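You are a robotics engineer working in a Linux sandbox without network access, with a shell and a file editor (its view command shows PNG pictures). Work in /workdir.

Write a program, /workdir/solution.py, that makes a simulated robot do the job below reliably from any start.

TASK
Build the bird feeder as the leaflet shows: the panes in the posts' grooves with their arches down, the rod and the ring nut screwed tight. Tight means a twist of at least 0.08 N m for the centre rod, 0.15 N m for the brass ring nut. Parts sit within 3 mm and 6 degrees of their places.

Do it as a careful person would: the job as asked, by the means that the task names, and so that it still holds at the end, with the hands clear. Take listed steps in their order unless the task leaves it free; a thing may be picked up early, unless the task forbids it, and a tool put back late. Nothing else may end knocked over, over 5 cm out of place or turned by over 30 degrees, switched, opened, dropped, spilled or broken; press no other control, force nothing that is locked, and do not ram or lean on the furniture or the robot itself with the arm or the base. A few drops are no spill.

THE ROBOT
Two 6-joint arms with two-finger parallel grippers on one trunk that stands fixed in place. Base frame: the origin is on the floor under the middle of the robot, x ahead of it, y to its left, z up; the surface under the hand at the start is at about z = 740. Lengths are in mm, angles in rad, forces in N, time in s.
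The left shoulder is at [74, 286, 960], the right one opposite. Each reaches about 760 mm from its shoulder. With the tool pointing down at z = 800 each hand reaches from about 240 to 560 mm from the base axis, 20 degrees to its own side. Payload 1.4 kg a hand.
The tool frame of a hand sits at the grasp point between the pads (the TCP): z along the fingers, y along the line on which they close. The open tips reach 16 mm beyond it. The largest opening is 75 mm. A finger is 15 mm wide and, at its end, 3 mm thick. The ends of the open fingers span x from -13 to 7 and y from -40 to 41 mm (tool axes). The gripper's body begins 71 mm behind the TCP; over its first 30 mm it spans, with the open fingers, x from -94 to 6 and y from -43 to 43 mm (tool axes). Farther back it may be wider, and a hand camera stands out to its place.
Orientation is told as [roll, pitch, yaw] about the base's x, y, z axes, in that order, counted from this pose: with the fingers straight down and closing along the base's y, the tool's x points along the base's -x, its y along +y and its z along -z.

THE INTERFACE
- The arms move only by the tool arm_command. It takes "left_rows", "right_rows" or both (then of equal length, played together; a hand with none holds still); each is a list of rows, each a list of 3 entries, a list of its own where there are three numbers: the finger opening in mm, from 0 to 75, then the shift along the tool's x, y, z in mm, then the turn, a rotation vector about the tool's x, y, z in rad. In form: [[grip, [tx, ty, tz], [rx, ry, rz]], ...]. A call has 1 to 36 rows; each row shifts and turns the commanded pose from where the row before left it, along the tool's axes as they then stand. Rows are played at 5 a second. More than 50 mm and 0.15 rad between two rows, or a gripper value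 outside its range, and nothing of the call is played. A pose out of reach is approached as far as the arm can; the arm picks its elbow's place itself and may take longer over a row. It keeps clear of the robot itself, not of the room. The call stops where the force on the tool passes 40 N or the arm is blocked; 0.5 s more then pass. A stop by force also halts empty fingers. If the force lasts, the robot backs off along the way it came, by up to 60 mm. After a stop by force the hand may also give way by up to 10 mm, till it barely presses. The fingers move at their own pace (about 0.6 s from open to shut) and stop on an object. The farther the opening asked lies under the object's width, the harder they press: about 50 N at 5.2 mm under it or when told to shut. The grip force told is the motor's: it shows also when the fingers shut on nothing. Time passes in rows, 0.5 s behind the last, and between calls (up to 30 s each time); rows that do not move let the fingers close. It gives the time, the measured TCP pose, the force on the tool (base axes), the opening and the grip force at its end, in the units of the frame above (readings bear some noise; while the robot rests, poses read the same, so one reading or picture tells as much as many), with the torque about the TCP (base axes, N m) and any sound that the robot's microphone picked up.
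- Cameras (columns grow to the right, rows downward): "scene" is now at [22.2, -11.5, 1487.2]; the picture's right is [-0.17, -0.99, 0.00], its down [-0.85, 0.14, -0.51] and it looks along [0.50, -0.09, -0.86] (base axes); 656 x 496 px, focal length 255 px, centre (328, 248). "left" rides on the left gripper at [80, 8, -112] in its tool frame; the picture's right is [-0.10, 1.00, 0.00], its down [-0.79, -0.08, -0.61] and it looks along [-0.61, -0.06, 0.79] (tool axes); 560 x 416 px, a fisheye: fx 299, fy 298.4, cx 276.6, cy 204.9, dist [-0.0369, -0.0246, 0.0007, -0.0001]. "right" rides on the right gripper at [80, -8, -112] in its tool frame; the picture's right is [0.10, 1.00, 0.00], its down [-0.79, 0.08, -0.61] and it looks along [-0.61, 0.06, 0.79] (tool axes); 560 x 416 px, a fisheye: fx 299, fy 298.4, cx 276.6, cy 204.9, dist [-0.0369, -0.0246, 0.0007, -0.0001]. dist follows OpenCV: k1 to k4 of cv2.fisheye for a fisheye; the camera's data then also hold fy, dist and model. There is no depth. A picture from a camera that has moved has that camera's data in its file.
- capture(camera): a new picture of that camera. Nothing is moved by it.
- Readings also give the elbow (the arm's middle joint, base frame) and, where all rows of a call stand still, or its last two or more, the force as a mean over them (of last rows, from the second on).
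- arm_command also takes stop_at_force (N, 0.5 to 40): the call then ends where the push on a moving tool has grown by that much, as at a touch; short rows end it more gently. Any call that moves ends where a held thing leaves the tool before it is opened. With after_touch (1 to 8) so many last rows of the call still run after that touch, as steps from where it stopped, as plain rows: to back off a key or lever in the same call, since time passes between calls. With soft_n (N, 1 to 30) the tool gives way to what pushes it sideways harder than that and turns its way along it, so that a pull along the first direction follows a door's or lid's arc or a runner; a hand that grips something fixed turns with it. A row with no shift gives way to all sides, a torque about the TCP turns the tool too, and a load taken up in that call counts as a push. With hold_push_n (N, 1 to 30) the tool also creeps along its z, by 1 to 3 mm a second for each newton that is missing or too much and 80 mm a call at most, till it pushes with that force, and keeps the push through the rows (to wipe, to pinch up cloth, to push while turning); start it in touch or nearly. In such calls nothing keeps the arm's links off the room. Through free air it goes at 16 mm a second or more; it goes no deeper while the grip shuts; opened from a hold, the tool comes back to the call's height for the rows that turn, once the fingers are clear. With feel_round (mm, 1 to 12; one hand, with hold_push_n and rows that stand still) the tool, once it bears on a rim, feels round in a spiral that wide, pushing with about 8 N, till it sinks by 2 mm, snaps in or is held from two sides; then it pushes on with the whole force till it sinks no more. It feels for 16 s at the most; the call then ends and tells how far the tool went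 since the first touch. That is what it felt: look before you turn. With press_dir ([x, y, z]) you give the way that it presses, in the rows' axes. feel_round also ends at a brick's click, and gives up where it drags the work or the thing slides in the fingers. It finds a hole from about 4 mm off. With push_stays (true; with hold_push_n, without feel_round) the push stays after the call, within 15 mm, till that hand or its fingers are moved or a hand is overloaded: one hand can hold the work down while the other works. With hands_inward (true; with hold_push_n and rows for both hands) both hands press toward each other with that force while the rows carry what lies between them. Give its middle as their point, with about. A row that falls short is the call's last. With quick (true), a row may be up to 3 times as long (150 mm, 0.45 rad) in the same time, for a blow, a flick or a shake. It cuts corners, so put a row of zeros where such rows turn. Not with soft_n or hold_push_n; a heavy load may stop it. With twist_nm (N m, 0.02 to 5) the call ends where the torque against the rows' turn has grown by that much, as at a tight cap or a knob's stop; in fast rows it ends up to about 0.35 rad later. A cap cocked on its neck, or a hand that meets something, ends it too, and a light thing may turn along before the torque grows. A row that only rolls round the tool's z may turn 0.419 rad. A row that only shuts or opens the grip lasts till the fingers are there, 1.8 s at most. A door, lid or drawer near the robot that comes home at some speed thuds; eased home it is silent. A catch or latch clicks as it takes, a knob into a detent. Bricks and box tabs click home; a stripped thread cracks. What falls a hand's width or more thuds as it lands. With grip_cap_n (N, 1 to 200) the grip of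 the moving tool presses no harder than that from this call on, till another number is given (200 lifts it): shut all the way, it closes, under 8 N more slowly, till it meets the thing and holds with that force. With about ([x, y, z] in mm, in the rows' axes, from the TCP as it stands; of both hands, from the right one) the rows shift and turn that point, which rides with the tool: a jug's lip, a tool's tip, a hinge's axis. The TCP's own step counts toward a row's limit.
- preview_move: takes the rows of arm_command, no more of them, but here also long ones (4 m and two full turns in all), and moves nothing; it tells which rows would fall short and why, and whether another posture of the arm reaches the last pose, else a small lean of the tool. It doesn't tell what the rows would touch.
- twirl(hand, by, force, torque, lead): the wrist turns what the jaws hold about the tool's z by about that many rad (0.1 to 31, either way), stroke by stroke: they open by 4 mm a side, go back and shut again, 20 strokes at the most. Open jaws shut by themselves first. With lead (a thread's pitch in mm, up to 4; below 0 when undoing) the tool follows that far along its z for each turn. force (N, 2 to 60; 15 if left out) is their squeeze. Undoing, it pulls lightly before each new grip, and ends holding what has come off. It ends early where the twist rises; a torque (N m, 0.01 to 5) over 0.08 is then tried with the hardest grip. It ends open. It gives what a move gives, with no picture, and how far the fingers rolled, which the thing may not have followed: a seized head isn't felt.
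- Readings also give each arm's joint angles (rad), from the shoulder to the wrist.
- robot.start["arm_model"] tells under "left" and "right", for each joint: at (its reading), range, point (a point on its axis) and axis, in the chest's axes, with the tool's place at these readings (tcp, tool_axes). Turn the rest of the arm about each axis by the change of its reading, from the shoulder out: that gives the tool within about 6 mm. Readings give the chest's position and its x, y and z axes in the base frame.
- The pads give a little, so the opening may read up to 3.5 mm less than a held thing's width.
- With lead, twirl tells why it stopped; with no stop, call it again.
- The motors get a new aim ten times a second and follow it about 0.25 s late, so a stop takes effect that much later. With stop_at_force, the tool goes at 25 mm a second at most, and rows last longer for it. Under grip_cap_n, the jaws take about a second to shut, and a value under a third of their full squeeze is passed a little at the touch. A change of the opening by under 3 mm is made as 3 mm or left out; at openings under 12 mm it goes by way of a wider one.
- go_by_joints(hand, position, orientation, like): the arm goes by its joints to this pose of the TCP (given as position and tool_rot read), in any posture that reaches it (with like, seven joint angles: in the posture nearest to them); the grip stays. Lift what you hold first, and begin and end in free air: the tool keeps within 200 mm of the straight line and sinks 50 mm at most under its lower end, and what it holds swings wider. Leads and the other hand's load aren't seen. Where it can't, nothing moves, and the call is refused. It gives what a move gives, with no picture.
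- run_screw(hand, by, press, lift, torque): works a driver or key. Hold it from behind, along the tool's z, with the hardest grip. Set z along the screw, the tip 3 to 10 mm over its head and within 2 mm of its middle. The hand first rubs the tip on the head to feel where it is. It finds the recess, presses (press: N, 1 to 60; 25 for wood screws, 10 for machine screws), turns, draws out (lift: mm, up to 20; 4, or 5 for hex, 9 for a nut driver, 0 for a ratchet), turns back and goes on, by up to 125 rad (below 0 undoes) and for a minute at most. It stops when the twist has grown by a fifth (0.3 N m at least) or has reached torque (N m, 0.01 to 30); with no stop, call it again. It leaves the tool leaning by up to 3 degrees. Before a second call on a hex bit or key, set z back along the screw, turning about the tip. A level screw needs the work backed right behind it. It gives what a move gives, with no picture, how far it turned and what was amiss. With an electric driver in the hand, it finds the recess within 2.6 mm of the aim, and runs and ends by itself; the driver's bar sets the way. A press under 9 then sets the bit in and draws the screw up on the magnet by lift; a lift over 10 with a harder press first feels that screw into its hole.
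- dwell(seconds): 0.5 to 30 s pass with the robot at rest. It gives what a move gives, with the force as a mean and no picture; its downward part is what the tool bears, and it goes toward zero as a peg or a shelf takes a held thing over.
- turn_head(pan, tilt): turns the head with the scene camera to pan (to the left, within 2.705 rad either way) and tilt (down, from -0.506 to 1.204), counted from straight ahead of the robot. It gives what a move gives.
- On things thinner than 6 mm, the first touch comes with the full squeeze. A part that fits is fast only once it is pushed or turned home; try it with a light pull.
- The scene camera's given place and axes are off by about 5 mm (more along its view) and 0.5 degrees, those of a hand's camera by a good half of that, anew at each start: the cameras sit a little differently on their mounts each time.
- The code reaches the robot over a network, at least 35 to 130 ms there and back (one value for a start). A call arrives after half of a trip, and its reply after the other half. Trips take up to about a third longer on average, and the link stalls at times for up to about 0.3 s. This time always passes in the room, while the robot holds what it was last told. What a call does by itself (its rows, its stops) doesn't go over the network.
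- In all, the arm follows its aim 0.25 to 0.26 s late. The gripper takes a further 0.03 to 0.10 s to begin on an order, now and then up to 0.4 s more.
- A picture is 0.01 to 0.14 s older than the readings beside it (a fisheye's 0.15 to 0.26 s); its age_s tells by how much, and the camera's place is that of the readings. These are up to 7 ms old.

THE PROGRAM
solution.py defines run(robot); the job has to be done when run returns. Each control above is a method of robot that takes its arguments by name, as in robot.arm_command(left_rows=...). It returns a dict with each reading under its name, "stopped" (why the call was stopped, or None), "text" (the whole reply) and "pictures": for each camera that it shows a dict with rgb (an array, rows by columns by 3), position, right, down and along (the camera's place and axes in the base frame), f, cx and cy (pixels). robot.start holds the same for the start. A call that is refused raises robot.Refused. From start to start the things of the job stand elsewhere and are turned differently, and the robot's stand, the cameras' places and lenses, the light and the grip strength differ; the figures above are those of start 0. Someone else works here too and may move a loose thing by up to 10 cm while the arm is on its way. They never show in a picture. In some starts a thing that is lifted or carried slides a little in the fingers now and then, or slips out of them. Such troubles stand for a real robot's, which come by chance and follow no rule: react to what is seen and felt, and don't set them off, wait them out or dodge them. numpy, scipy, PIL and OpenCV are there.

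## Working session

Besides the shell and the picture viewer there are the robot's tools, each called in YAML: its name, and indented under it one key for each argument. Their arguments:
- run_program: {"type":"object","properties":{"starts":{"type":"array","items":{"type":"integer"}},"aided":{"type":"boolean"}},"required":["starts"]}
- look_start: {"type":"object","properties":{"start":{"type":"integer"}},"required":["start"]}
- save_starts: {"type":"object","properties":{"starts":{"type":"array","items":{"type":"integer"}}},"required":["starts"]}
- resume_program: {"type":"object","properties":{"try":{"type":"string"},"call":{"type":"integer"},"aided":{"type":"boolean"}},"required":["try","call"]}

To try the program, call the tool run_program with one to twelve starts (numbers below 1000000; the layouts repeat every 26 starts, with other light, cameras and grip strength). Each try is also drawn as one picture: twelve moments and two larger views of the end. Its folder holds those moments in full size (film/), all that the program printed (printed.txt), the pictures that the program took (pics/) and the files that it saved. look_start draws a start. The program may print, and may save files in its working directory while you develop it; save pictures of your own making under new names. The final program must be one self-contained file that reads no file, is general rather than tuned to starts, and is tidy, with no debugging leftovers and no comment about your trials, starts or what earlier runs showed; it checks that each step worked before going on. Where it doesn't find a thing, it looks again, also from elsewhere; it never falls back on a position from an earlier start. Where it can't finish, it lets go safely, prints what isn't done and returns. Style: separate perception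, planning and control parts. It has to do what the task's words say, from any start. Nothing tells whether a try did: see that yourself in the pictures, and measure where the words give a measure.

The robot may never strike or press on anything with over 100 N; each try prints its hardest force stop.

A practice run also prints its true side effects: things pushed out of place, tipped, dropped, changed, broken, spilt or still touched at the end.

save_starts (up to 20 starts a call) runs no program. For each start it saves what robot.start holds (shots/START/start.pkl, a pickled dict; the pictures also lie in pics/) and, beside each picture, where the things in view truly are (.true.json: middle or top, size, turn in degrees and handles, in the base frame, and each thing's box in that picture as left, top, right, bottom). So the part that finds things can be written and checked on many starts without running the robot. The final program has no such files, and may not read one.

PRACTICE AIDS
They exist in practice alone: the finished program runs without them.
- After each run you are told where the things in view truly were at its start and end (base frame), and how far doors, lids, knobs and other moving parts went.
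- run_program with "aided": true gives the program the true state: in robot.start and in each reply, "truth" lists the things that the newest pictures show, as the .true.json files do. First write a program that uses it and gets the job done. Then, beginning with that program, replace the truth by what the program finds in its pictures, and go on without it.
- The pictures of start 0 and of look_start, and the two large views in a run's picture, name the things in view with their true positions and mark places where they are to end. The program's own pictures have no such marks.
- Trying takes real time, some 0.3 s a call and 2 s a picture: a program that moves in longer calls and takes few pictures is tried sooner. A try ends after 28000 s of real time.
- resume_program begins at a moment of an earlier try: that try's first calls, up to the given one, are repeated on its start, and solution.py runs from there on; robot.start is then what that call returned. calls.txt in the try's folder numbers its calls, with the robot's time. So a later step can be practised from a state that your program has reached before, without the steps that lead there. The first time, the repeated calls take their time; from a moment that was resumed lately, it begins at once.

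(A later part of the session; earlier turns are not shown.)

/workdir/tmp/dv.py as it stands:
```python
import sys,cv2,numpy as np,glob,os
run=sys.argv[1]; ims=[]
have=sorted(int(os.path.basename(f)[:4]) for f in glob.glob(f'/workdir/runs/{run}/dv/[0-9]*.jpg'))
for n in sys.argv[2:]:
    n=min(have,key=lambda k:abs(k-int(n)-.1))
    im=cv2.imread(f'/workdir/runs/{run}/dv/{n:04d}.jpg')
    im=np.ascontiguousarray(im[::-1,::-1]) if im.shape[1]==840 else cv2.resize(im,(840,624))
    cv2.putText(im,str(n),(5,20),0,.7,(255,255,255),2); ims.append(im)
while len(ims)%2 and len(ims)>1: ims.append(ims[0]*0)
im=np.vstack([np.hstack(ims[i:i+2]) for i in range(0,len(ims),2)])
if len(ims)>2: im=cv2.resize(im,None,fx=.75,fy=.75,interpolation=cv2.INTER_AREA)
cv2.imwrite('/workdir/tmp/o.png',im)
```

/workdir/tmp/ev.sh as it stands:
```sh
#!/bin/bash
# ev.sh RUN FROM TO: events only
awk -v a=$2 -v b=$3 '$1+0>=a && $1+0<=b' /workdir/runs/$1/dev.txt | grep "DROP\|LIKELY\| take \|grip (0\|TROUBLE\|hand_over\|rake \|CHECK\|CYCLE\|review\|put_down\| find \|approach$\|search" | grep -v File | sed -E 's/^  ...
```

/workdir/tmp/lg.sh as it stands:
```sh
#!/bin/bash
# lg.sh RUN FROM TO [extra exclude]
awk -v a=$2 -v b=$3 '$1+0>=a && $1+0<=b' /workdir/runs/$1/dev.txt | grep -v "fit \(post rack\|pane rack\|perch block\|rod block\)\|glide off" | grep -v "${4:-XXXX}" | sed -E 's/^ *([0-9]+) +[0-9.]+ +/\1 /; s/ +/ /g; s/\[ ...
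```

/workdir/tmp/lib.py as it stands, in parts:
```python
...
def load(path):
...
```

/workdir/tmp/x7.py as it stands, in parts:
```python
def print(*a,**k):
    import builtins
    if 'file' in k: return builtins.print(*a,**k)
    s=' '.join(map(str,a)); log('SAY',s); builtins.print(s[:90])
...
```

View /workdir/runs/032_start40/film.png

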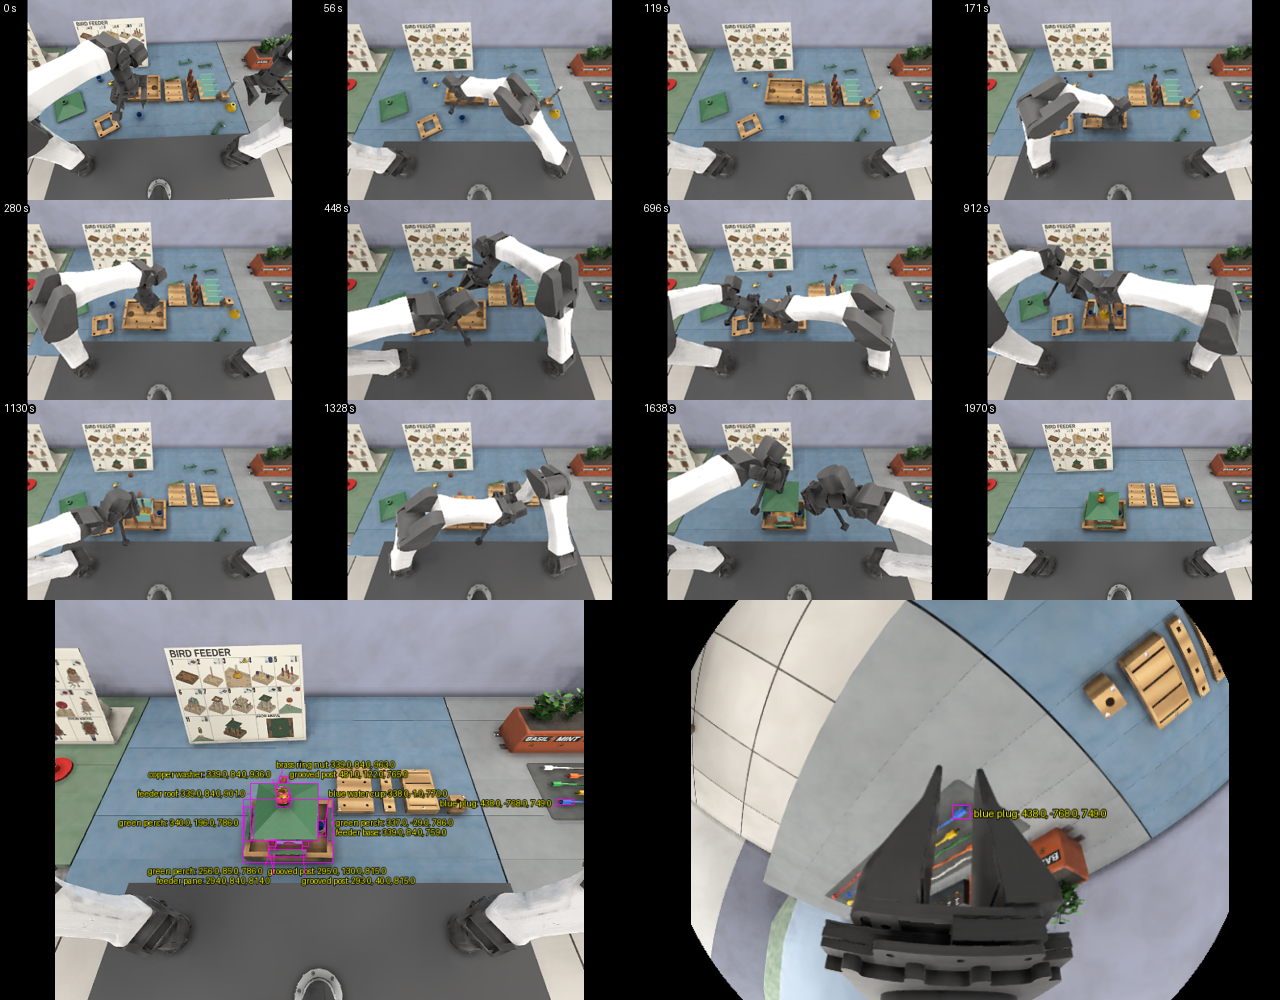

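```bash
cd /workdir/tmp; ./lg.sh 032_start40 515 632 "fit base\|grip" | head -130
```

```text
515 fit pane R n74 sh0.90/0.80 su1 d[-0 0.2 0.1][-19 1 -3]
521 fit pane R n75 sh0.63/0.56 su5 d[5.1 -0.7 -0.8][4 -46 32]
521 fit pane R n75 sh0.63/0.56 su5 d[5.1 -0.7 -0.8][4 -46 32]
521 fit+ pane R n61 sh0.70/0.63 su3 d[19 -0 -3.9][9 -168 45]
521 approach
523 fit pane R n67 sh0.62/0.55 su2 d[3 -0.2 -0.5][1 -29 3]
523 rival pane 12 [2.11 -0.48 -16.97 0 -0.03 0.01]
523 fit pane R n67 sh0.62/0.55 su2 d[3 -0.2 -0.5][1 -29 3]
523 fit+ pane R n61 sh0.70/0.63 su1 d[13 -0.3 -7.1][-1 -100 11]
523 fit post R n33 sh0.08/0.07 su0 d[-0.6 -0 -0 ][-0 0 4]
525 fit pane L n74 sh0.90/0.86 su4 d[-8.7 0.6 1.5][2 77 -2]
525 fit pane L n74 sh0.90/0.86 su4 d[-8.7 0.6 1.5][2 77 -2]
525 fit post L n65 sh0.68/0.70 su2 d[-0.1 0.1 -0.3][-0 0 -4]
525 fit post L n48 sh0.54/0.41 su0 d[-0.1 0.1 -0 ][-0 -0 5]
525 -> None h 137.6 err[-1.43 1.34][5 36 -3] bias[0 0 0]
525 descend 117.50
526 -> None h 117.9 err[-0.16 -0.71][-2 -2 3] bias[0.1 0.4 0 ]
526 align 102.50 [0 0]
529 fit pane R n62 sh0.53/0.48 su2 d[0.2 -0.4 0.2][-1 -0 2]
529 rival pane 17 [-0.12 -0.01 -10.87 0.01 -0 0 ]
529 fit pane R n58 sh0.64/0.58 su2 d[7.3 -0.1 -1.8][-3 -62 1]
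529 fit+ pane R n67 sh0.60/0.54 su2 d[4.5 -0.3 9.3][-6 -48 2]
529 fit post R n51 sh0.12/0.10 su0 d[0.2 0 0 ][0 1 2]
530 fit pane L n81 sh0.52/0.37 su3 d[-7.4 0.1 -0.4][-0 66 -1]
530 fit pane L n81 sh0.52/0.37 su3 d[-7.4 0.1 -0.4][-0 66 -1]
530 fit+ pane L n84 sh0.84/0.81 su5 d[-6.3 1.9 13.9][13 64 -22]
530 fit post L n60 sh0.64/0.70 su2 d[-0 0.1 -0.3][0 0 -5]
530 fit post L n48 sh0.50/0.38 su0 d[-0.1 -0.1 -0.1][0 -0 2]
533 fit pane R n60 sh0.44/0.40 su4 d[0.1 -0.1 -0.2][2 1 23]
533 fit pane R n60 sh0.44/0.40 su4 d[0.1 -0.1 -0.2][2 1 23]
533 fit+ pane R n54 sh0.57/0.51 su5 d[34.7 0.3 -6.6][4 -340 34]
533 fit post R n50 sh0.02/0.01 su0 d[-0.2 -0 -0 ][0 -0 2]
534 fit pane L n80 sh0.87/0.85 su1 d[0.3 -0.2 -0.1][-0 -1 -3]
534 fit pane L n80 sh0.87/0.85 su1 d[0.3 -0.2 -0.1][-0 -1 -3]
534 fit post L n59 sh0.63/0.69 su0 d[-0 0 -0.1][0 0 -3]
534 fit post L n43 sh0.55/0.43 su0 d[-0.1 0 -0 ][0 -0 -5]
539 fit pane R n61 sh0.42/0.38 su9 d[0 -0.7 -0.1][-2 1 1]
539 fit pane R n61 sh0.42/0.38 su9 d[0 -0.7 -0.1][-2 1 1]
539 fit+ pane R n61 sh0.54/0.48 su2 d[-0.1 -1.5 6.5][-16 26 7]
539 fit post R n1 sh0.14/0.36 su0 d[0.1 0 0.1][0 0 -0]
539 fit post R n51 sh0.05/0.04 su0 d[-0.2 -0 -0 ][0 -0 1]
540 fit pane L n81 sh0.87/0.85 su0 d[0.3 -0 -0.1][-0 -1 -1]
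540 fit pane L n81 sh0.87/0.85 su0 d[0.3 -0 -0.1][-0 -1 -1]
540 fit post L n57 sh0.60/0.66 su0 d[0 0 -0.1][0 0 -1]
540 fit post L n42 sh0.52/0.41 su0 d[-0.1 -0 -0 ][0 -0 -0]
540 -> None h 102.0 err[-0.23 -0.25][-4 -0 -0] bias[0.7 -0.6 -2.3]
540 probe 100.00
542 -> False h 100.2 err[-3.4 2.65][7 14 2] bias[0.7 -0.6 -2.3]
544 fit pane R n62 sh0.41/0.37 su5 d[0.9 -0.5 -0.1][-2 -7 -0]
544 rival pane 11 [0.62 -1.12 -9.18 -0.01 -0 0 ]
544 fit pane R n62 sh0.41/0.37 su5 d[0.9 -0.5 -0.1][-2 -7 -0]
544 fit+ pane R n61 sh0.63/0.56 su1 d[4.2 -1.5 5.1][-17 -35 6]
544 fit post R n61 sh0.15/0.12 su2 d[-0.8 -0.1 -0.1][-0 -1 6]
545 fit pane L n75 sh0.88/0.84 su3 d[-1.7 0.2 -0.5][-0 7 -1]
545 fit pane L n75 sh0.88/0.84 su3 d[-1.7 0.2 -0.5][-0 7 -1]
545 fit post L n65 sh0.66/0.74 su1 d[0.2 0.1 -0.1][0 0 -13]
545 fit post L n46 sh0.62/0.47 su0 d[-0.2 -0.1 -0 ][0 -0 -6]
545 align 102.50 [0 0]
548 fit pane R n63 sh0.54/0.49 su5 d[0 -0.4 -0.3][-3 1 -0]
548 rival pane 13 [-0.11 -0.89 -11.09 -0 -0 0 ]
548 fit pane R n57 sh0.63/0.57 su1 d[3.5 -0.1 -0.9][-3 -34 1]
548 fit+ pane R n67 sh0.55/0.49 su5 d[-20.4 -0.3 14.6][-2 217 3]
548 fit post R n1 sh0.14/0.36 su1 d[-0 -0.4 -0.1][1 -0 -0]
548 fit post R n52 sh0.10/0.08 su0 d[0.2 0 0 ][0 1 4]
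549 fit pane L n81 sh0.52/0.38 su1 d[-3.3 0.1 1 ][-0 35 -0]
549 fit pane L n81 sh0.52/0.38 su1 d[-3.3 0.1 1 ][-0 35 -0]
549 fit+ pane L n84 sh0.87/0.84 su5 d[-2.8 1.8 12.8][11 35 -29]
549 fit post L n57 sh0.68/0.74 su0 d[0.1 0 -0 ][0 0 -8]
549 fit post L n45 sh0.61/0.47 su0 d[-0.2 -0 -0 ][0 -0 -2]
552 fit pane R n59 sh0.40/0.37 su4 d[0 -0.8 0.2][-4 0 18]
552 rival pane 18 [-0 -1.3 -8.77 -0.01 0 0.03]
552 fit pane R n62 sh0.59/0.54 su0 d[0.9 -0.1 0.3][-1 -2 3]
552 fit+ pane R n55 sh0.66/0.59 su4 d[27.5 -0.7 -9.1][-11 -277 2]
552 fit post R n2 sh0.25/0.53 su1 d[-0.2 -0.5 -0.2][0 -0 0]
552 fit post R n54 sh0.05/0.04 su0 d[-0.3 0 -0 ][-0 0 1]
553 fit pane L n80 sh0.78/0.70 su62 d[-0.8 0.4 7.6][-4 4 1]
553 fit pane L n80 sh0.78/0.70 su62 d[-0.8 0.4 7.6][-4 4 1]
553 fit+ pane L n79 sh0.88/0.86 su5 d[-0.6 2.1 7.9][13 0 -34]
553 fit post L n57 sh0.63/0.68 su0 d[-0 0.1 -0.1][-0 0 -5]
553 fit post L n45 sh0.59/0.45 su0 d[-0.2 0 -0 ][0 -0 -2]
555 fit pane R n59 sh0.58/0.53 su9 d[0.1 0 -0.2][6 2 32]
555 fit pane R n59 sh0.58/0.53 su9 d[0.1 0 -0.2][6 2 32]
555 fit+ pane R n45 sh0.80/0.75 su5 d[-8.5 -4.2 0.3][-43 31 18]
555 fit post R n2 sh0.12/0.26 su1 d[-0.2 -0.1 -0.2][-0 -1 1]
555 fit post R n74 sh0.19/0.13 su0 d[-0 -0 0][-0 -1 0]
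556 fit pane L n86 sh0.89/0.86 su3 d[8 0.5 0.8][-2 -28 3]
556 fit pane L n86 sh0.89/0.86 su3 d[8 0.5 0.8][-2 -28 3]
556 fit post L n57 sh0.65/0.69 su0 d[0 0.1 -0.1][-0 0 -1]
556 fit post L n43 sh0.55/0.42 su0 d[-0.2 -0 -0 ][0 -0 3]
560 fit pane R n60 sh0.82/0.73 su0 d[0 -0.1 0 ][-1 0 0]
560 fit pane R n60 sh0.82/0.73 su0 d[0 -0.1 0 ][-1 0 0]
560 fit post R n1 sh0.14/0.36 su1 d[-0 -0.5 -0.1][1 -0 1]
560 fit post R n52 sh0.10/0.08 su0 d[-0.2 -0 0 ][-0 -1 -2]
561 fit pane L n83 sh0.81/0.76 su0 d[0.1 0 0.3][-0 -1 1]
561 fit pane L n83 sh0.81/0.76 su0 d[0.1 0 0.3][-0 -1 1]
561 fit post L n58 sh0.66/0.70 su0 d[0 0 -0.1][0 0 -4]
561 fit post L n45 sh0.61/0.47 su0 d[-0.1 -0.1 -0 ][0 -0 4]
561 -> None h 102.3 err[0.65 -0.18][1 -2 3] bias[1.1 -0.4 -1.7]
561 probe 100.00
564 -> True h 92.8 err[0.36 -0.27][3 -1 3] bias[1.1 -0.4 -1.7]
564 run_in_grooves
564 descend 90.00
565 -> None h 90.8 err[-0.9 1.08][5 2 0] bias[1.7 -1.1 -1.7]
566 descend 45
568 -> None h 46.1 err[-0.15 0.17][6 -1 -1] bias[1.2 -0.8 -1.7]
570 -> None h 46.2 err[-0.12 0.24][6 -1 -2] bias[1.2 -0.8 -1.7]
570 descend 1.00
572 TROUBLE the pane sticks on its way down
573 SAY Trying again: the pane sticks on its way down
573 advance
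573 install (pane)
573 bring pane ([-0 -45 25])
573 approach
576 fit pane R n69 sh0.83/0.74 su1 d[-0 0 0][-0 0 1]
576 fit pane R n69 sh0.83/0.74 su1 d[-0 0 0][-0 0 1]
576 fit post R n31 sh0.00/0.00 su0 d[0 0 0][0 0 0]
578 fit pane L n73 sh0.82/0.78 su3 d[-0.1 0.9 -0.8][1 -5 1]
578 fit pane L n73 sh0.82/0.78 su3 d[-0.1 0.9 -0.8][1 -5 1]
578 fit post L n72 sh0.67/0.71 su1 d[-0.3 0.1 0.1][0 -0 30]
578 fit post L n52 sh0.09/0.14 su0 d[-0.1 0 0 ][-0 -0 1]
578 -> None h 143.9 err[-1.41 0.61][6 3 9] bias[0 0 0]
578 descend 117.50
579 -> None h 112.1 err[0.82 -2.23][-8 -6 3] bias[-0.5 1 0 ]
579 align 102.50 [0 0]
583 fit pane R n60 sh0.79/0.71 su1 d[0.1 -0.4 0 ][-3 1 -1]
583 fit pane R n60 sh0.79/0.71 su1 d[0.1 -0.4 0 ][-3 1 -1]
583 fit post R n1 sh0.14/0.36 su2 d[-0.1 -0.8 -0.1][1 -0 1]
583 fit post R n52 sh0.05/0.04 su0 d[-0.3 -0 -0 ][-0 -0 0]
584 fit pane L n95 sh0.88/0.81 su3 d[0.5 0.3 -0.4][-0 -3 1]
584 fit pane L n95 sh0.88/0.81 su3 d[0.5 0.3 -0.4][-0 -3 1]
```

```bash
cd /workdir/tmp; OMP_NUM_THREADS=1 python3 dv.py 032_start40 561 570 578 584
```

```text
(no output)
```

View /workdir/tmp/o.png

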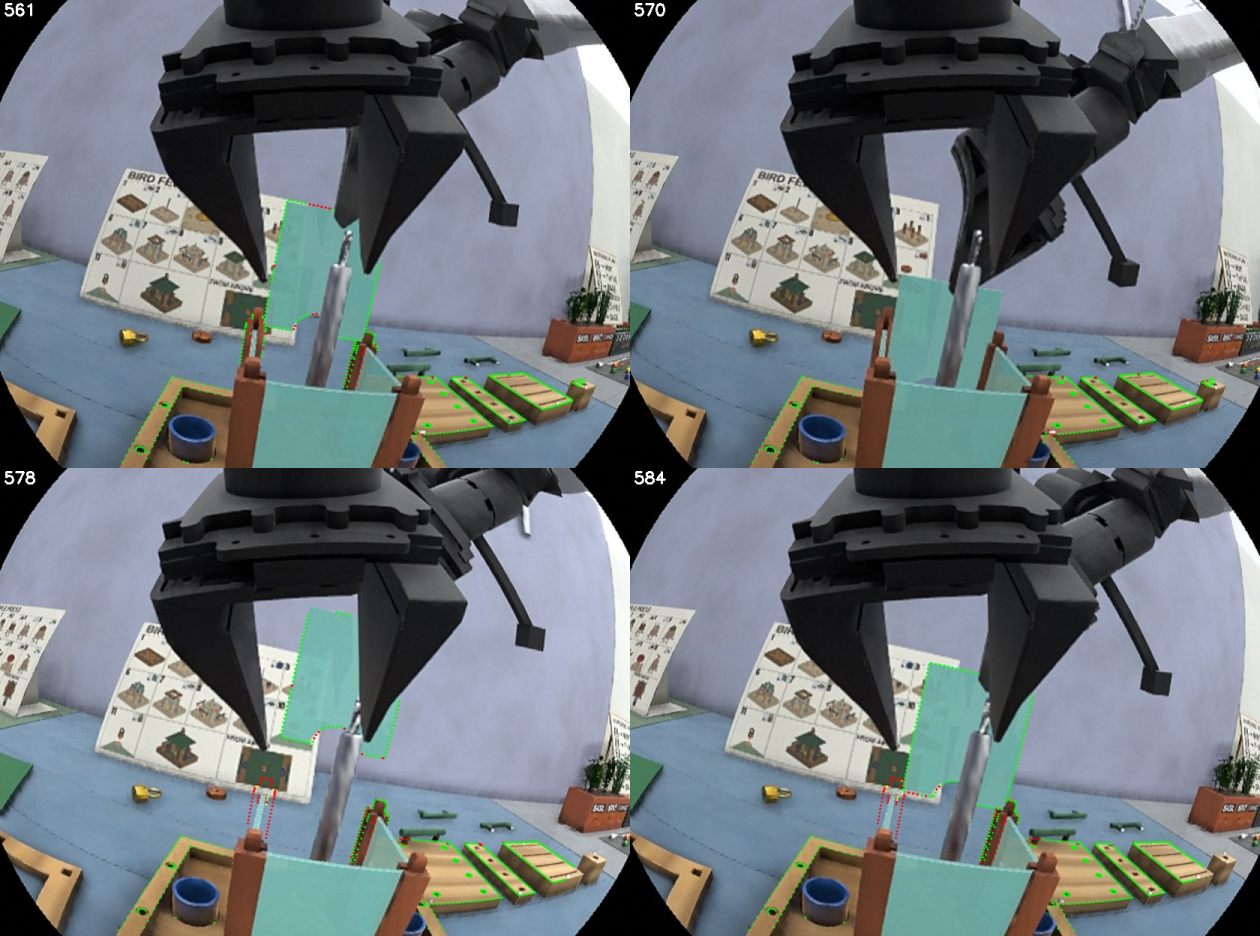

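```bash
cd /workdir/tmp; cat > rd.py <<'E'
import sys
from lib import *
L=load(sys.argv[1]); side=sys.argv[2]
for i in range(int(sys.argv[3]),int(sys.argv[4])+1):
    n,a,r=L[i][:3]
    if side+'_position' in r: print(i,len(a.get(side+'_rows',[])),np.round(r[side+'_position'],1),np.round(r[side+'_tool_rot'],3),'F',np.round(r[side+'_force']),'gap',r[side+'_finger_gap'],'cmd',np.round(np.sum([x[1] for x in a.get(side+'_rows',[[0,[0,0,0]]])],0),1),(r.get('stopped') or '')[:20])
E
OMP_NUM_THREADS=1 python3 rd.py 032_start40 right 564 574; grep -h "sticks\|doesn't" ../runs/032*/dev.txt ../runs/026*/dev.txt | grep TROUBLE | sed -E 's/.*TROUBLE//' | sort | uniq -c; ./lg.sh 032_start43 419 480 "fit base\|glide\|post" | head -70
```

```text
564 2 [373.8  84.9 979. ] [-0.066 -0.847  1.545] F [ 0. -0. -0.] gap 2.1 cmd [1.9 0.1 1.7] 
565 2 [374.9  85.9 977.1] [-0.07  -0.848  1.544] F [ 1. -1. -0.] gap 2.1 cmd [2.6 0.2 2.3] 
566 12 [374.7  82.4 976.2] [-0.068 -0.845  1.537] F [-2. -1. -1.] gap 2.1 cmd [ 0.3 -1.6 -2.3] 
567 7 [372.9  84.4 947.4] [-0.07  -0.847  1.543] F [-1. -1.  0.] gap 2.1 cmd [22.5  3.7 21.7] 
568 4 [373.6  85.6 932.4] [-0.07  -0.847  1.543] F [-0. -1.  0.] gap 2.1 cmd [10.8  0.4 10.4] 
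571 7 [373.2  86.  906.2] [-0.064 -0.854  1.541] F [-0.  0.  2.] gap 2.1 cmd [21.6  1.5 19.1] 
572 5 [370.6  87.7 891.9] [-0.056 -0.859  1.541] F [-0. -1.  2.] gap 2.1 cmd [11.8  0.3  9.6] 
573 16 [ 372.5   86.3 1009.7] [-0.063 -0.862  1.55 ] F [-1. -0. -1.] gap 2.1 cmd [-98.8  -5.3 -82.5] 
574 0 [ 372.5   86.3 1009.9] [-0.065 -0.862  1.55 ] F [ 1. -0. -1.] gap 2.1 cmd [0 0 0] 
      1  the cup doesn't come onto its line
      1  the cup doesn't sit in its place
      1  the cup sticks on its way down
      2  the pane doesn't come onto its line
      3  the pane sticks on its way down
      1  the perch doesn't sit in its place
     13  the perch sticks on its way down
      1  the post sticks on its way down
      1  the right hand's camera doesn't make out the base
      1  the rod doesn't get tight
      1  the rod sticks on its way down
      8  the roof sticks on its way down
419 -> None h 0.1 err[-0.1 0.43][-1 0 1] bias[0.6 -0.4 1.4]
419 advance
419 install (pane,pane,pane,pane)
419 bring pane ([45 -0 25])
419 take right[-21 0 101]z[0.56 0 -0.83] pane
420 close_on right[-21 0 101]z[0.56 0 -0.83] pane
422 fit+ base R n200 sh0.55/0.55 su3 d[-0.4 3.2 1.7][-3 -2 -18]
422 fit pane R n74 sh0.88/0.83 su3 d[0.3 -0.2 0.2][-29 -1 2]
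426 grip (0,200.00) right tcp[416 -346.3 857.3] gap15.4 F 54.7 M -0.2 -0.35 spring 0.01
426 let_go right 15.40
427 grip (23.40) right tcp[413.3 -338.6 843.5] gap24.2 F 4.3 M -0.35 -0.13 spring -0.3
428 TROUBLE the fingers shut to 15 mm on the pane
428 SAY Trying again: the fingers shut to 15 mm on the pane
428 advance
428 install (pane,pane,pane,pane)
428 bring pane ([45 -0 25])
428 find pane right
430 fit pane R n56 sh0.63/0.61 su14 d[-4.4 0.3 -17.6][16 -12 -13]
430 take right[10 -0 100]z[-0.68 0 -0.73] pane
430 close_on right[10 -0 100]z[-0.68 0 -0.73] pane
432 fit pane R n51 sh0.47/0.49 su28 d[2.9 -2.7 1.5][-11 -16 7]
436 grip (0,200.00) right tcp[407.4 -306 834.7] gap0.0 F 38.4 M 0.22 0.17 spring 0.12
436 let_go right 3.00
437 grip (11.00) right tcp[401.1 -306.2 835.4] gap9.9 F 0.0 M 0.17 0.34 spring -0.04
438 TROUBLE the fingers shut to 0 mm on the pane
438 SAY Trying again: the fingers shut to 0 mm on the pane
438 advance
438 find pane
438 track_down pane
442 LIKELY pane 2 shots share 0.78 merit 100 lead 33 [418 -315 793] [0 0.05 1 ]
448 LIKELY pane 5 shots share 0.90 merit 241 lead 170 [418 -315 792] [-0 0.06 1 ]
448 install (pane,pane,pane,pane)
448 bring pane ([45 -0 25])
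448 take right[-21 0 101]z[0.56 0 -0.83] pane
448 close_on right[-21 0 101]z[0.56 0 -0.83] pane
450 fit pane R n66 sh0.72/0.65 su9 d[0.1 -1.2 0.2][40 16 -32]
453 grip (0,200.00) right tcp[419 -334.3 844.4] gap2.2 F 54.9 M 0.02 0.37 spring -0.17
456 fit+ base R n120 sh0.68/0.70 su2 d[0 -0.8 1.8][-4 -1 -6]
456 fit pane R n78 sh0.90/0.80 su0 d[1.8 -0.2 0.9][-2 -15 -3]
456 fit pane R n78 sh0.90/0.80 su0 d[1.8 -0.2 0.9][-2 -15 -3]
456 approach
458 fit pane R n79 sh0.76/0.68 su2 d[-2 -0 -0.5][-1 16 -0]
458 fit pane R n79 sh0.76/0.68 su2 d[-2 -0 -0.5][-1 16 -0]
460 fit pane L n68 sh0.81/0.81 su0 d[1.1 -0.2 0.1][0 -12 0]
460 fit pane L n68 sh0.81/0.81 su0 d[1.1 -0.2 0.1][0 -12 0]
460 -> None h 145.6 err[-0.71 -1.96][-3 2 -6] bias[0 0 0]
460 descend 117.50
461 -> None h 113.6 err[-1.17 1.21][8 10 1] bias[0.7 -0.7 0 ]
461 align 102.50 [0 0]
463 fit pane R n75 sh0.91/0.81 su0 d[-0.2 -0.1 -0 ][-1 -0 -0]
463 fit pane R n75 sh0.91/0.81 su0 d[-0.2 -0.1 -0 ][-1 -0 -0]
464 fit pane L n94 sh0.83/0.76 su1 d[0.3 -0.1 -0.2][0 -1 -0]
464 fit pane L n94 sh0.83/0.76 su1 d[0.3 -0.1 -0.2][0 -1 -0]
464 -> None h 101.1 err[0.5 -0.22][5 1 -2] bias[0.7 -0.7 0 ]
464 probe 100.00
467 -> True h 91.5 err[1.06 0.23][6 3 0] bias[0.7 -0.7 0 ]
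467 run_in_grooves
467 descend 90.00
468 -> None h 88.3 err[0.45 -0.15][6 3 -1] bias[0.4 -0.6 0 ]
469 descend 45
471 -> None h 43.9 err[1.1 0.48][-1 3 1] bias[-0.1 -0.3 0 ]
473 -> None h 44.3 err[0.59 0.03][-2 4 -0] bias[-0.1 -0.3 0 ]
473 descend 1.00
475 -> None h 0.1 err[0.75 -0.19][-2 4 -1] bias[-0.1 0.3 0 ]
475 leave
475 let_go right 3.00
476 grip (11.00) right tcp[280.4 45.6 864.1] gap11.0 F 0.0 M 0.0 -0.01 spring 0.01
478 fit pane L n23 sh0.79/0.79 su1 d[-0 -0.2 0.3][2 -0 -0]
479 fit pane R n18 sh0.75/0.78 su0 d[0 0.1 0 ][-1 0 -0]
479 -> None h 0.3 err[-0.24 0.24][1 0 0] bias[-0.1 0.3 0 ]
```

```bash
cd /workdir/tmp; OMP_NUM_THREADS=1 python3 dv.py 032_start43 398 418 422 430; ./lg.sh 032_start43 392 419 "fit base\|glide" | head -60
```

```text
392 fit post R n48 sh0.70/0.67 su1 d[-0.1 0.4 0.2][-1 -0 -3]
392 -> None h -0.3 err[0.35 0.33][-0 -1 -4] bias[-1.2 -0 -1.4]
392 CHECKPOINT post
392 advance
392 install (post)
392 bring post ([-45 -45 25])
392 take right[0 1 60]z[0 -0.2 -0.98] post
393 close_on right[0 1 60]z[0 -0.2 -0.98] post
396 fit post R n118 sh0.85/0.81 su0 d[-0.3 0.1 0 ][-4 -4 -11]
399 grip (0,200.00) right tcp[553.9 -217.7 814.6] gap15.4 F 54.9 M -0.03 -0.02 spring 0.0
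401 fit post R n90 sh0.78/0.70 su1 d[-0.3 -0.3 0.7][-4 4 12]
401 fit post R n90 sh0.78/0.70 su1 d[-0.3 -0.3 0.7][-4 4 12]
401 approach
403 fit post R n89 sh0.73/0.73 su0 d[0 -0.1 0.2][-3 -1 -0]
403 fit post R n89 sh0.73/0.73 su0 d[0 -0.1 0.2][-3 -1 -0]
405 fit post L n60 sh0.89/0.86 su1 d[-0.1 0.6 -0 ][10 0 -8]
405 fit post L n60 sh0.89/0.86 su1 d[-0.1 0.6 -0 ][10 0 -8]
405 -> None h 46.4 err[-3.16 -0.76][-3 2 -19] bias[0 0 0]
405 descend 27.50
406 -> None h 25.9 err[-0.31 0.19][5 -0 -2] bias[0.2 -0.1 0 ]
406 align 12.50 [0 0]
409 fit post R n90 sh0.79/0.71 su1 d[0.1 -0.3 -0.1][-3 -1 3]
409 fit post R n90 sh0.79/0.71 su1 d[0.1 -0.3 -0.1][-3 -1 3]
410 fit post L n60 sh0.53/0.41 su0 d[0 -0.1 -0 ][-0 -0 2]
410 rival post 7 [0.07 -0.02 -2.99 0 0 0 ]
410 fit post L n60 sh0.53/0.41 su0 d[0 -0.1 -0 ][-0 -0 2]
410 fit+ post L n56 sh0.56/0.56 su0 d[0.2 0.1 -3.2][3 -2 4]
410 -> None h 11.7 err[-0.44 0.41][-5 -1 7] bias[0.7 -0.3 1.4]
410 probe 10.00
413 -> True h 4.1 err[0.45 0.38][-0 -1 2] bias[0.7 -0.3 1.4]
413 descend 0.00
414 -> None h 0.3 err[0.23 0.24][-1 0 0] bias[0.6 -0.4 1.4]
415 leave
415 let_go right 16.40
416 grip (24.40) right tcp[376 97 821.4] gap24.2 F 0.1 M -0.01 0.04 spring 0.0
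418 fit post L n83 sh0.81/0.71 su0 d[0.1 0.4 0 ][-1 0 -8]
419 fit post R n127 sh0.84/0.80 su1 d[-0.1 0.2 0.1][-0 0 7]
419 -> None h 0.1 err[-0.1 0.43][-1 0 1] bias[0.6 -0.4 1.4]
419 CHECKPOINT post
419 advance
419 install (pane,pane,pane,pane)
419 bring pane ([45 -0 25])
419 take right[-21 0 101]z[0.56 0 -0.83] pane
```

View /workdir/tmp/o.png

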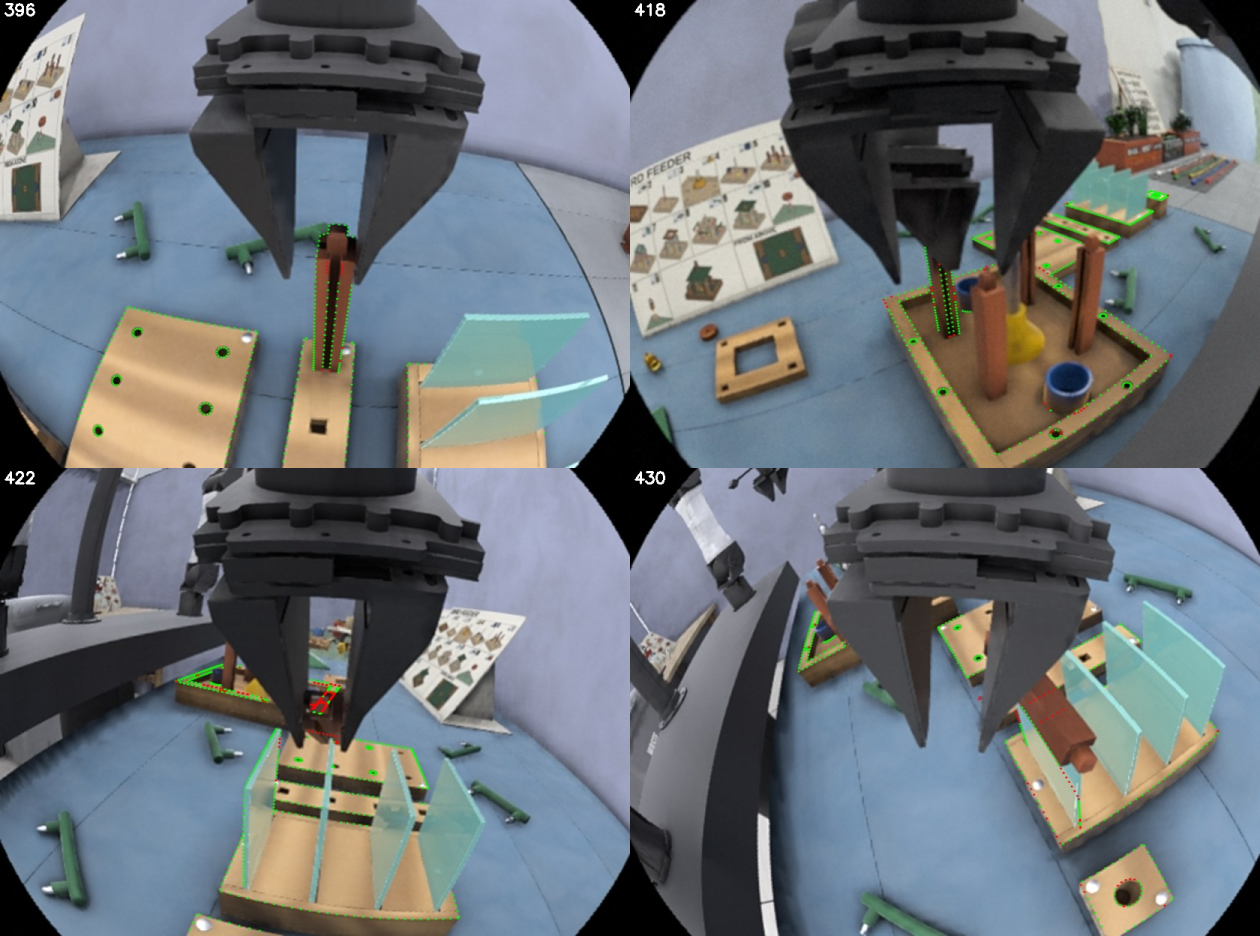

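```bash
cd /workdir/tmp; ./lg.sh 032_start43 860 905 "fit base\|glide" | head -50; OMP_NUM_THREADS=1 python3 dv.py 032_start43 864 879 888 897; cp o.png o1.png
```

```text
860 fit roof L n86 sh0.90/0.89 su2 d[-0.3 0.1 0.1][-1 -2 -1]
860 fit washer L n41 sh0.83/0.88 su4 d[0.4 -0.9 0.6][-0 1 0]
860 fit rod L n12 sh0.56/0.72 su1 d[-0.2 0 -0.2][0 -1 2]
860 -> None h 0.6 err[1.63 0.14][-2 3 0] bias[-0.2 1 1.7]
860 CHECKPOINT washer
860 advance
860 install (nut)
860 bring nut ([0 0 200])
860 find nut left
863 fit nut L n77 sh0.01/0.01 su7118 d[-63.1 -70.2 18.1][-210 528 -244]
863 fit nut L n76 sh0.60/0.60 su1 d[1.1 -0.8 -0.2][-3 -14 -3]
863 take left[0 8 17]z[-0 -0.72 -0.7 ] nut
863 close_on left[0 8 17]z[-0 -0.72 -0.7 ] nut
865 fit nut L n48 sh0.43/0.42 su6 d[-0.5 1 -0.2][-22 -4 9]
865 TROUBLE the nut wasn't seen in front of the fingers
865 SAY Trying again: the nut wasn't seen in front of the fingers
865 advance
865 install (nut)
865 bring nut ([0 0 200])
865 find nut left
867 fit nut L n57 sh0.11/0.11 su2 d[-7.1 0.5 3.3][-0 1 0]
867 fit nut L n57 sh0.11/0.11 su2 d[-7.1 0.5 3.3][-0 1 0]
867 fit nut L n57 sh0.56/0.56 su3 d[1.1 -0.7 2.2][20 -35 -27]
867 take left[-0 -7 2]z[0 0.68 0.74] nut
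867 close_on left[-0 -7 2]z[0 0.68 0.74] nut
869 fit nut L n56 sh0.47/0.47 su7 d[1.6 -1.4 -0.6][-8 -3 -11]
872 grip (0,200.00) left tcp[526.4 491.6 756.8] gap25.1 F 54.9 M 0.0 0.06 spring -0.01
875 fit nut L n32 sh0.37/0.40 su9 d[-0.3 -2.1 2.2][-52 24 10]
875 fit nut L n32 sh0.37/0.40 su9 d[-0.3 -2.1 2.2][-52 24 10]
875 fit+ nut L n34 sh0.53/0.57 su2 d[0.2 -1.1 7.6][-4 32 5]
875 hand_over left [0.42 0.43 1.7 -0.25 0.7 -0.73] right[3 -0 38]z[-0.56 0 -0.83]
876 close_on right[3 -0 38]z[-0.56 0 -0.83] nut
878 fit nut R n51 sh0.35/0.57 su12 d[-1 0 5][-12 10 5]
881 grip (0,200.00) right tcp[521.4 -65.9 1017.3] gap0.0 F 42.1 M 0.05 -0.01 spring 0.0
881 let_go right 4.40
882 grip (12.40) right tcp[521.4 -65.9 1017.3] gap12.1 F 0.1 M -0.01 0.01 spring -0.0
883 TROUBLE the fingers shut to 0 mm on the nut
883 SAY Trying again: the fingers shut to 0 mm on the nut
883 advance
883 install (nut)
883 bring nut ([0 0 200])
883 hand_over left [0.52 0.6 1.78 -0.52 1.04 -0.19] right[4 -0 37]z[-0.72 0 -0.7 ]
885 close_on right[4 -0 37]z[-0.72 0 -0.7 ] nut
887 fit nut R n53 sh0.36/0.49 su2 d[4.7 -0.4 4.8][-3 25 0]
890 grip (0,200.00) right tcp[544.7 -95.5 943.2] gap0.0 F 42.1 M 0.01 -0.02 spring 0.06
890 let_go right 4.40
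891 grip (12.40) right tcp[544.8 -95.5 943.3] gap12.1 F 0.0 M -0.02 -0.01 spring 0.0
892 TROUBLE the fingers shut to 0 mm on the nut
892 SAY Trying again: the fingers shut to 0 mm on the nut
892 advance
```

View /workdir/tmp/o1.png

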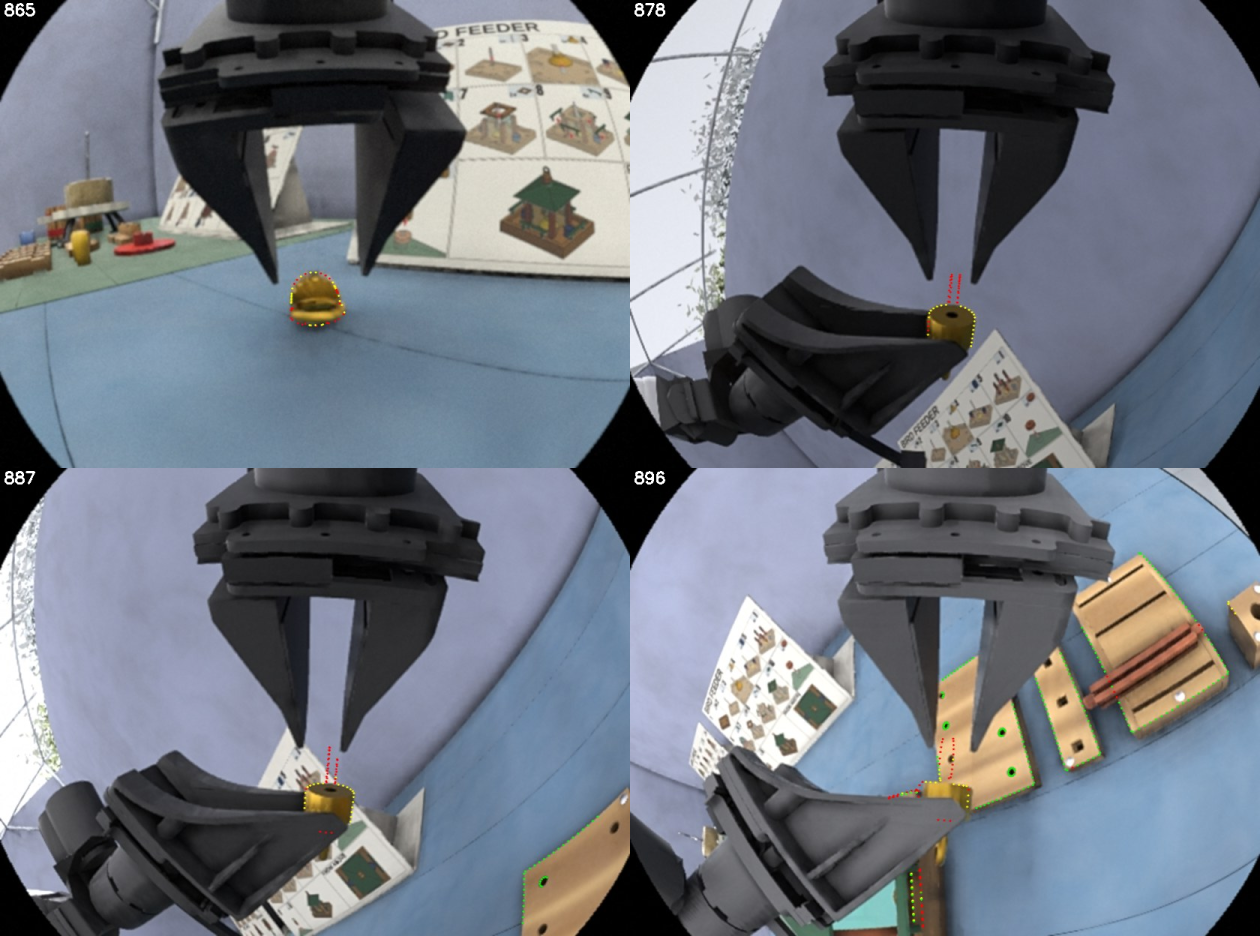

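```bash
cd /workdir/tmp; ./ev.sh 032_start42 591 925 | grep -v "^[0-9]* shut"; grep -n "fit frame" ../runs/032_start42/dev.txt | sed -E 's/^[0-9]+: *([0-9]+) +[0-9.]+ +/\1 /; s/ +/ /g' | sed -n '/^59[01]/,$p' | head -20; ./lg.sh 032_start42 900 925 "fit base\|glide" | head -40
```

```text
591 CHECKPOINT frame
591 take left[5 14 20]z[-0.16 -0.99 0 ] perch
599 hand_over left right[-16 -3 31]z[-0.2 0.3 -0.93]
608 approach
626 CHECKPOINT perch
626 find perch right
628 take right[-3 15 22]z[0 -0.99 -0.15] perch
635 approach
648 TROUBLE the perch sticks on its way down
649 approach
662 TROUBLE the perch sticks on its way down
663 review
677 approach
696 CHECKPOINT perch
696 find perch right
699 take right[-35 15 -2]z[-0 -0.8 0.6] perch
706 hand_over right left[6 -5 29]z[-0.72 0.35 -0.6 ]
708 TROUBLE the right arm stopped: stopped in row 5 (right hand): the held thing left the tool; the commanded 
708 find perch
712 LIKELY perch 2 shots share 0.58 merit 81 lead 4 [593 -45 762] [-0.09 -0.32 -0.94]
718 LIKELY perch 5 shots share 0.68 merit 235 lead 81 [590 -44 755] [0 -0.68 -0.73]
718 take right[40 -12 -6]z[-0.32 0.49 0.81] perch
725 TROUBLE the fingers shut to 0 mm on the perch
725 find perch None
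727 take right[-35 -15 -2]z[0 0.8 0.6] perch
734 hand_over right left[11 5 29]z[0.72 -0.35 -0.6 ]
743 approach
769 find perch left
773 LIKELY perch 2 shots share 0.74 merit 93 lead 5 [416 79 778] [-0.07 -0.34 0.94]
779 LIKELY perch 5 shots share 0.73 merit 216 lead 13 [415 78 799] [-0.01 -0.33 -0.94]
783 LIKELY perch 7 shots share 0.79 merit 338 lead 8 [424 78 775] [-0 0.39 0.92]
783 TROUBLE the perch doesn't sit in its place
783 take right[10 11 27]z[-0.8 -0.42 -0.42] perch
792 put_down right [321.1 -217.8 753.7]
797 find perch
801 LIKELY perch 2 shots share 0.75 merit 132 lead 11 [342 -207 745] [0 0.99 0.1 ]
807 LIKELY perch 5 shots share 0.80 merit 338 lead 139 [342 -207 745] [0.02 -1 0.08]
807 take right[21 -15 20]z[-0.46 0.89 0 ] perch
814 hand_over right left[-25 4 27]z[0.72 -0.35 -0.6 ]
823 approach
853 CHECKPOINT perch
853 find perch right
856 take right[-35 15 2]z[0 -0.95 0.31] perch
864 hand_over right left[1 -8 28]z[-0.2 0.69 -0.69]
873 approach
898 CHECKPOINT perch
898 take left[-2 -5 59]z[0.22 0.52 -0.83] roof
907 approach
922 TROUBLE the roof sticks on its way down
923 approach
590 fit frame R n220 sh0.73/0.70 su1 d[ 0.7 -0.1 -0. ][ 1. -1. 2.]
591 fit frame L n126 sh0.73/0.69 su2 d[-0.2 0.4 0. ][-1. 2. -1.]
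611 fit frame R n164 sh0.68/0.65 su5 d[ 0.1 0.7 -0.5][-0. -1. 1.]
615 fit frame R n126 sh0.67/0.63 su5 d[ 0.1 1. -0.3][ 0. -1. -1.]
626 fit frame R n165 sh0.70/0.66 su3 d[-0.2 0.3 -0. ][2. 1. 0.]
639 fit frame L n50 sh0.70/0.74 su1 d[ 0.2 -0.1 -0.1][-0. 1. 1.]
644 fit frame L n51 sh0.70/0.70 su1 d[ 0.2 -0.1 -0.1][-0. -0. 0.]
654 fit frame L n188 sh0.76/0.74 su1 d[-0.1 0.2 0.1][-1. -1. 2.]
658 fit frame L n188 sh0.75/0.73 su1 d[ 0.1 0.1 -0.2][-1. -0. -0.]
670 fit frame L n43 sh0.71/0.71 su1 d[ 0.1 -0.1 -0.2][ 0. -0. -0.]
681 fit frame L n163 sh0.88/0.84 su0 d[-0.1 -0. -0.1][ 0. -1. -0.]
687 fit frame L n163 sh0.87/0.84 su0 d[ 0. 0. -0.1][ 0. -0. 0.]
695 fit frame L n163 sh0.86/0.83 su0 d[-0. 0. -0.1][ 0. -0. 1.]
712 fit frame R n210 sh0.82/0.80 su1 d[-0.1 -0.1 0. ][-0. 1. 0.]
714 fit frame R n59 sh0.71/0.72 su2 d[-0.2 -0.1 0.1][ 2. -1. 1.]
748 fit frame R n50 sh0.48/0.54 su0 d[0. 0. 0.1][0. 0. 0.]
755 fit frame R n50 sh0.50/0.56 su1 d[-0. 0.1 0.1][-0. 0. 0.]
763 fit frame R n50 sh0.57/0.61 su1 d[-0.2 0.1 0.1][-0. 0. -0.]
767 fit frame L n118 sh0.65/0.63 su2 d[-0.1 -0.1 -0.7][ 1. -2. -1.]
771 fit frame L n145 sh0.77/0.75 su2 d[-0.3 0.1 0.1][-2. -1. -1.]
901 fit roof L n133 sh0.93/0.91 su19 d[-1.4 -0.9 -0.1][9 -4 10]
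904 grip (0,200.00) left tcp[411.3 537.3 806.8] gap25.3 F 49.8 M -0.02 0.0 spring 0.0
907 fit roof L n115 sh0.88/0.86 su1 d[-0.4 -0.2 0 ][5 -3 -3]
907 fit roof L n115 sh0.88/0.86 su1 d[-0.4 -0.2 0 ][5 -3 -3]
907 approach
909 fit roof L n113 sh0.85/0.82 su1 d[-0.1 -0 0.1][-1 -1 -0]
909 fit roof L n113 sh0.85/0.82 su1 d[-0.1 -0 0.1][-1 -1 -0]
911 fit frame R n216 sh0.25/0.22 su1 d[0.1 -0.1 0.3][0 1 -1]
911 fit roof R n90 sh0.81/0.81 su1 d[-0.4 -0.9 0.3][-1 3 3]
911 fit roof R n90 sh0.81/0.81 su1 d[-0.4 -0.9 0.3][-1 3 3]
911 fit rod R n64 sh0.83/0.65 su0 d[0.1 0.1 -0 ][-0 0 1]
911 -> None h 101.4 err[-5.67 -6.01][-9 42 -1] bias[0 0 0]
911 descend 99.50
912 -> None h 98.3 err[-0.24 -0.18][-2 4 2] bias[0.1 0.1 0 ]
912 align 84.50 [0 0]
915 fit roof L n116 sh0.91/0.90 su9 d[0.1 -0.7 0.2][2 -2 -7]
915 fit roof L n116 sh0.91/0.90 su9 d[0.1 -0.7 0.2][2 -2 -7]
916 fit frame R n216 sh0.22/0.19 su2 d[0.1 -0.1 0.3][0 0 -1]
916 fit roof R n98 sh0.86/0.86 su1 d[-0 0.1 0.2][-1 -1 0]
916 fit roof R n98 sh0.86/0.86 su1 d[-0 0.1 0.2][-1 -1 0]
916 fit rod R n52 sh0.81/0.71 su0 d[-0 -0.1 -0 ][-0 0 0]
916 -> None h 86.1 err[-0.1 -0.44][1 -4 -7] bias[-0.1 -1 1.6]
916 descend 59.50
917 -> None h 59.1 err[-0.18 0.57][-4 0 1] bias[0 -1.3 1.6]
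917 probe 57.00
920 -> True h 49.5 err[0.48 0.02][-3 1 0] bias[0 -1.3 1.6]
920 descend 10.50
922 TROUBLE the roof sticks on its way down
923 SAY Trying again: the roof sticks on its way down
923 advance
923 install (roof)
923 bring roof ([0 0 137])
923 approach
```

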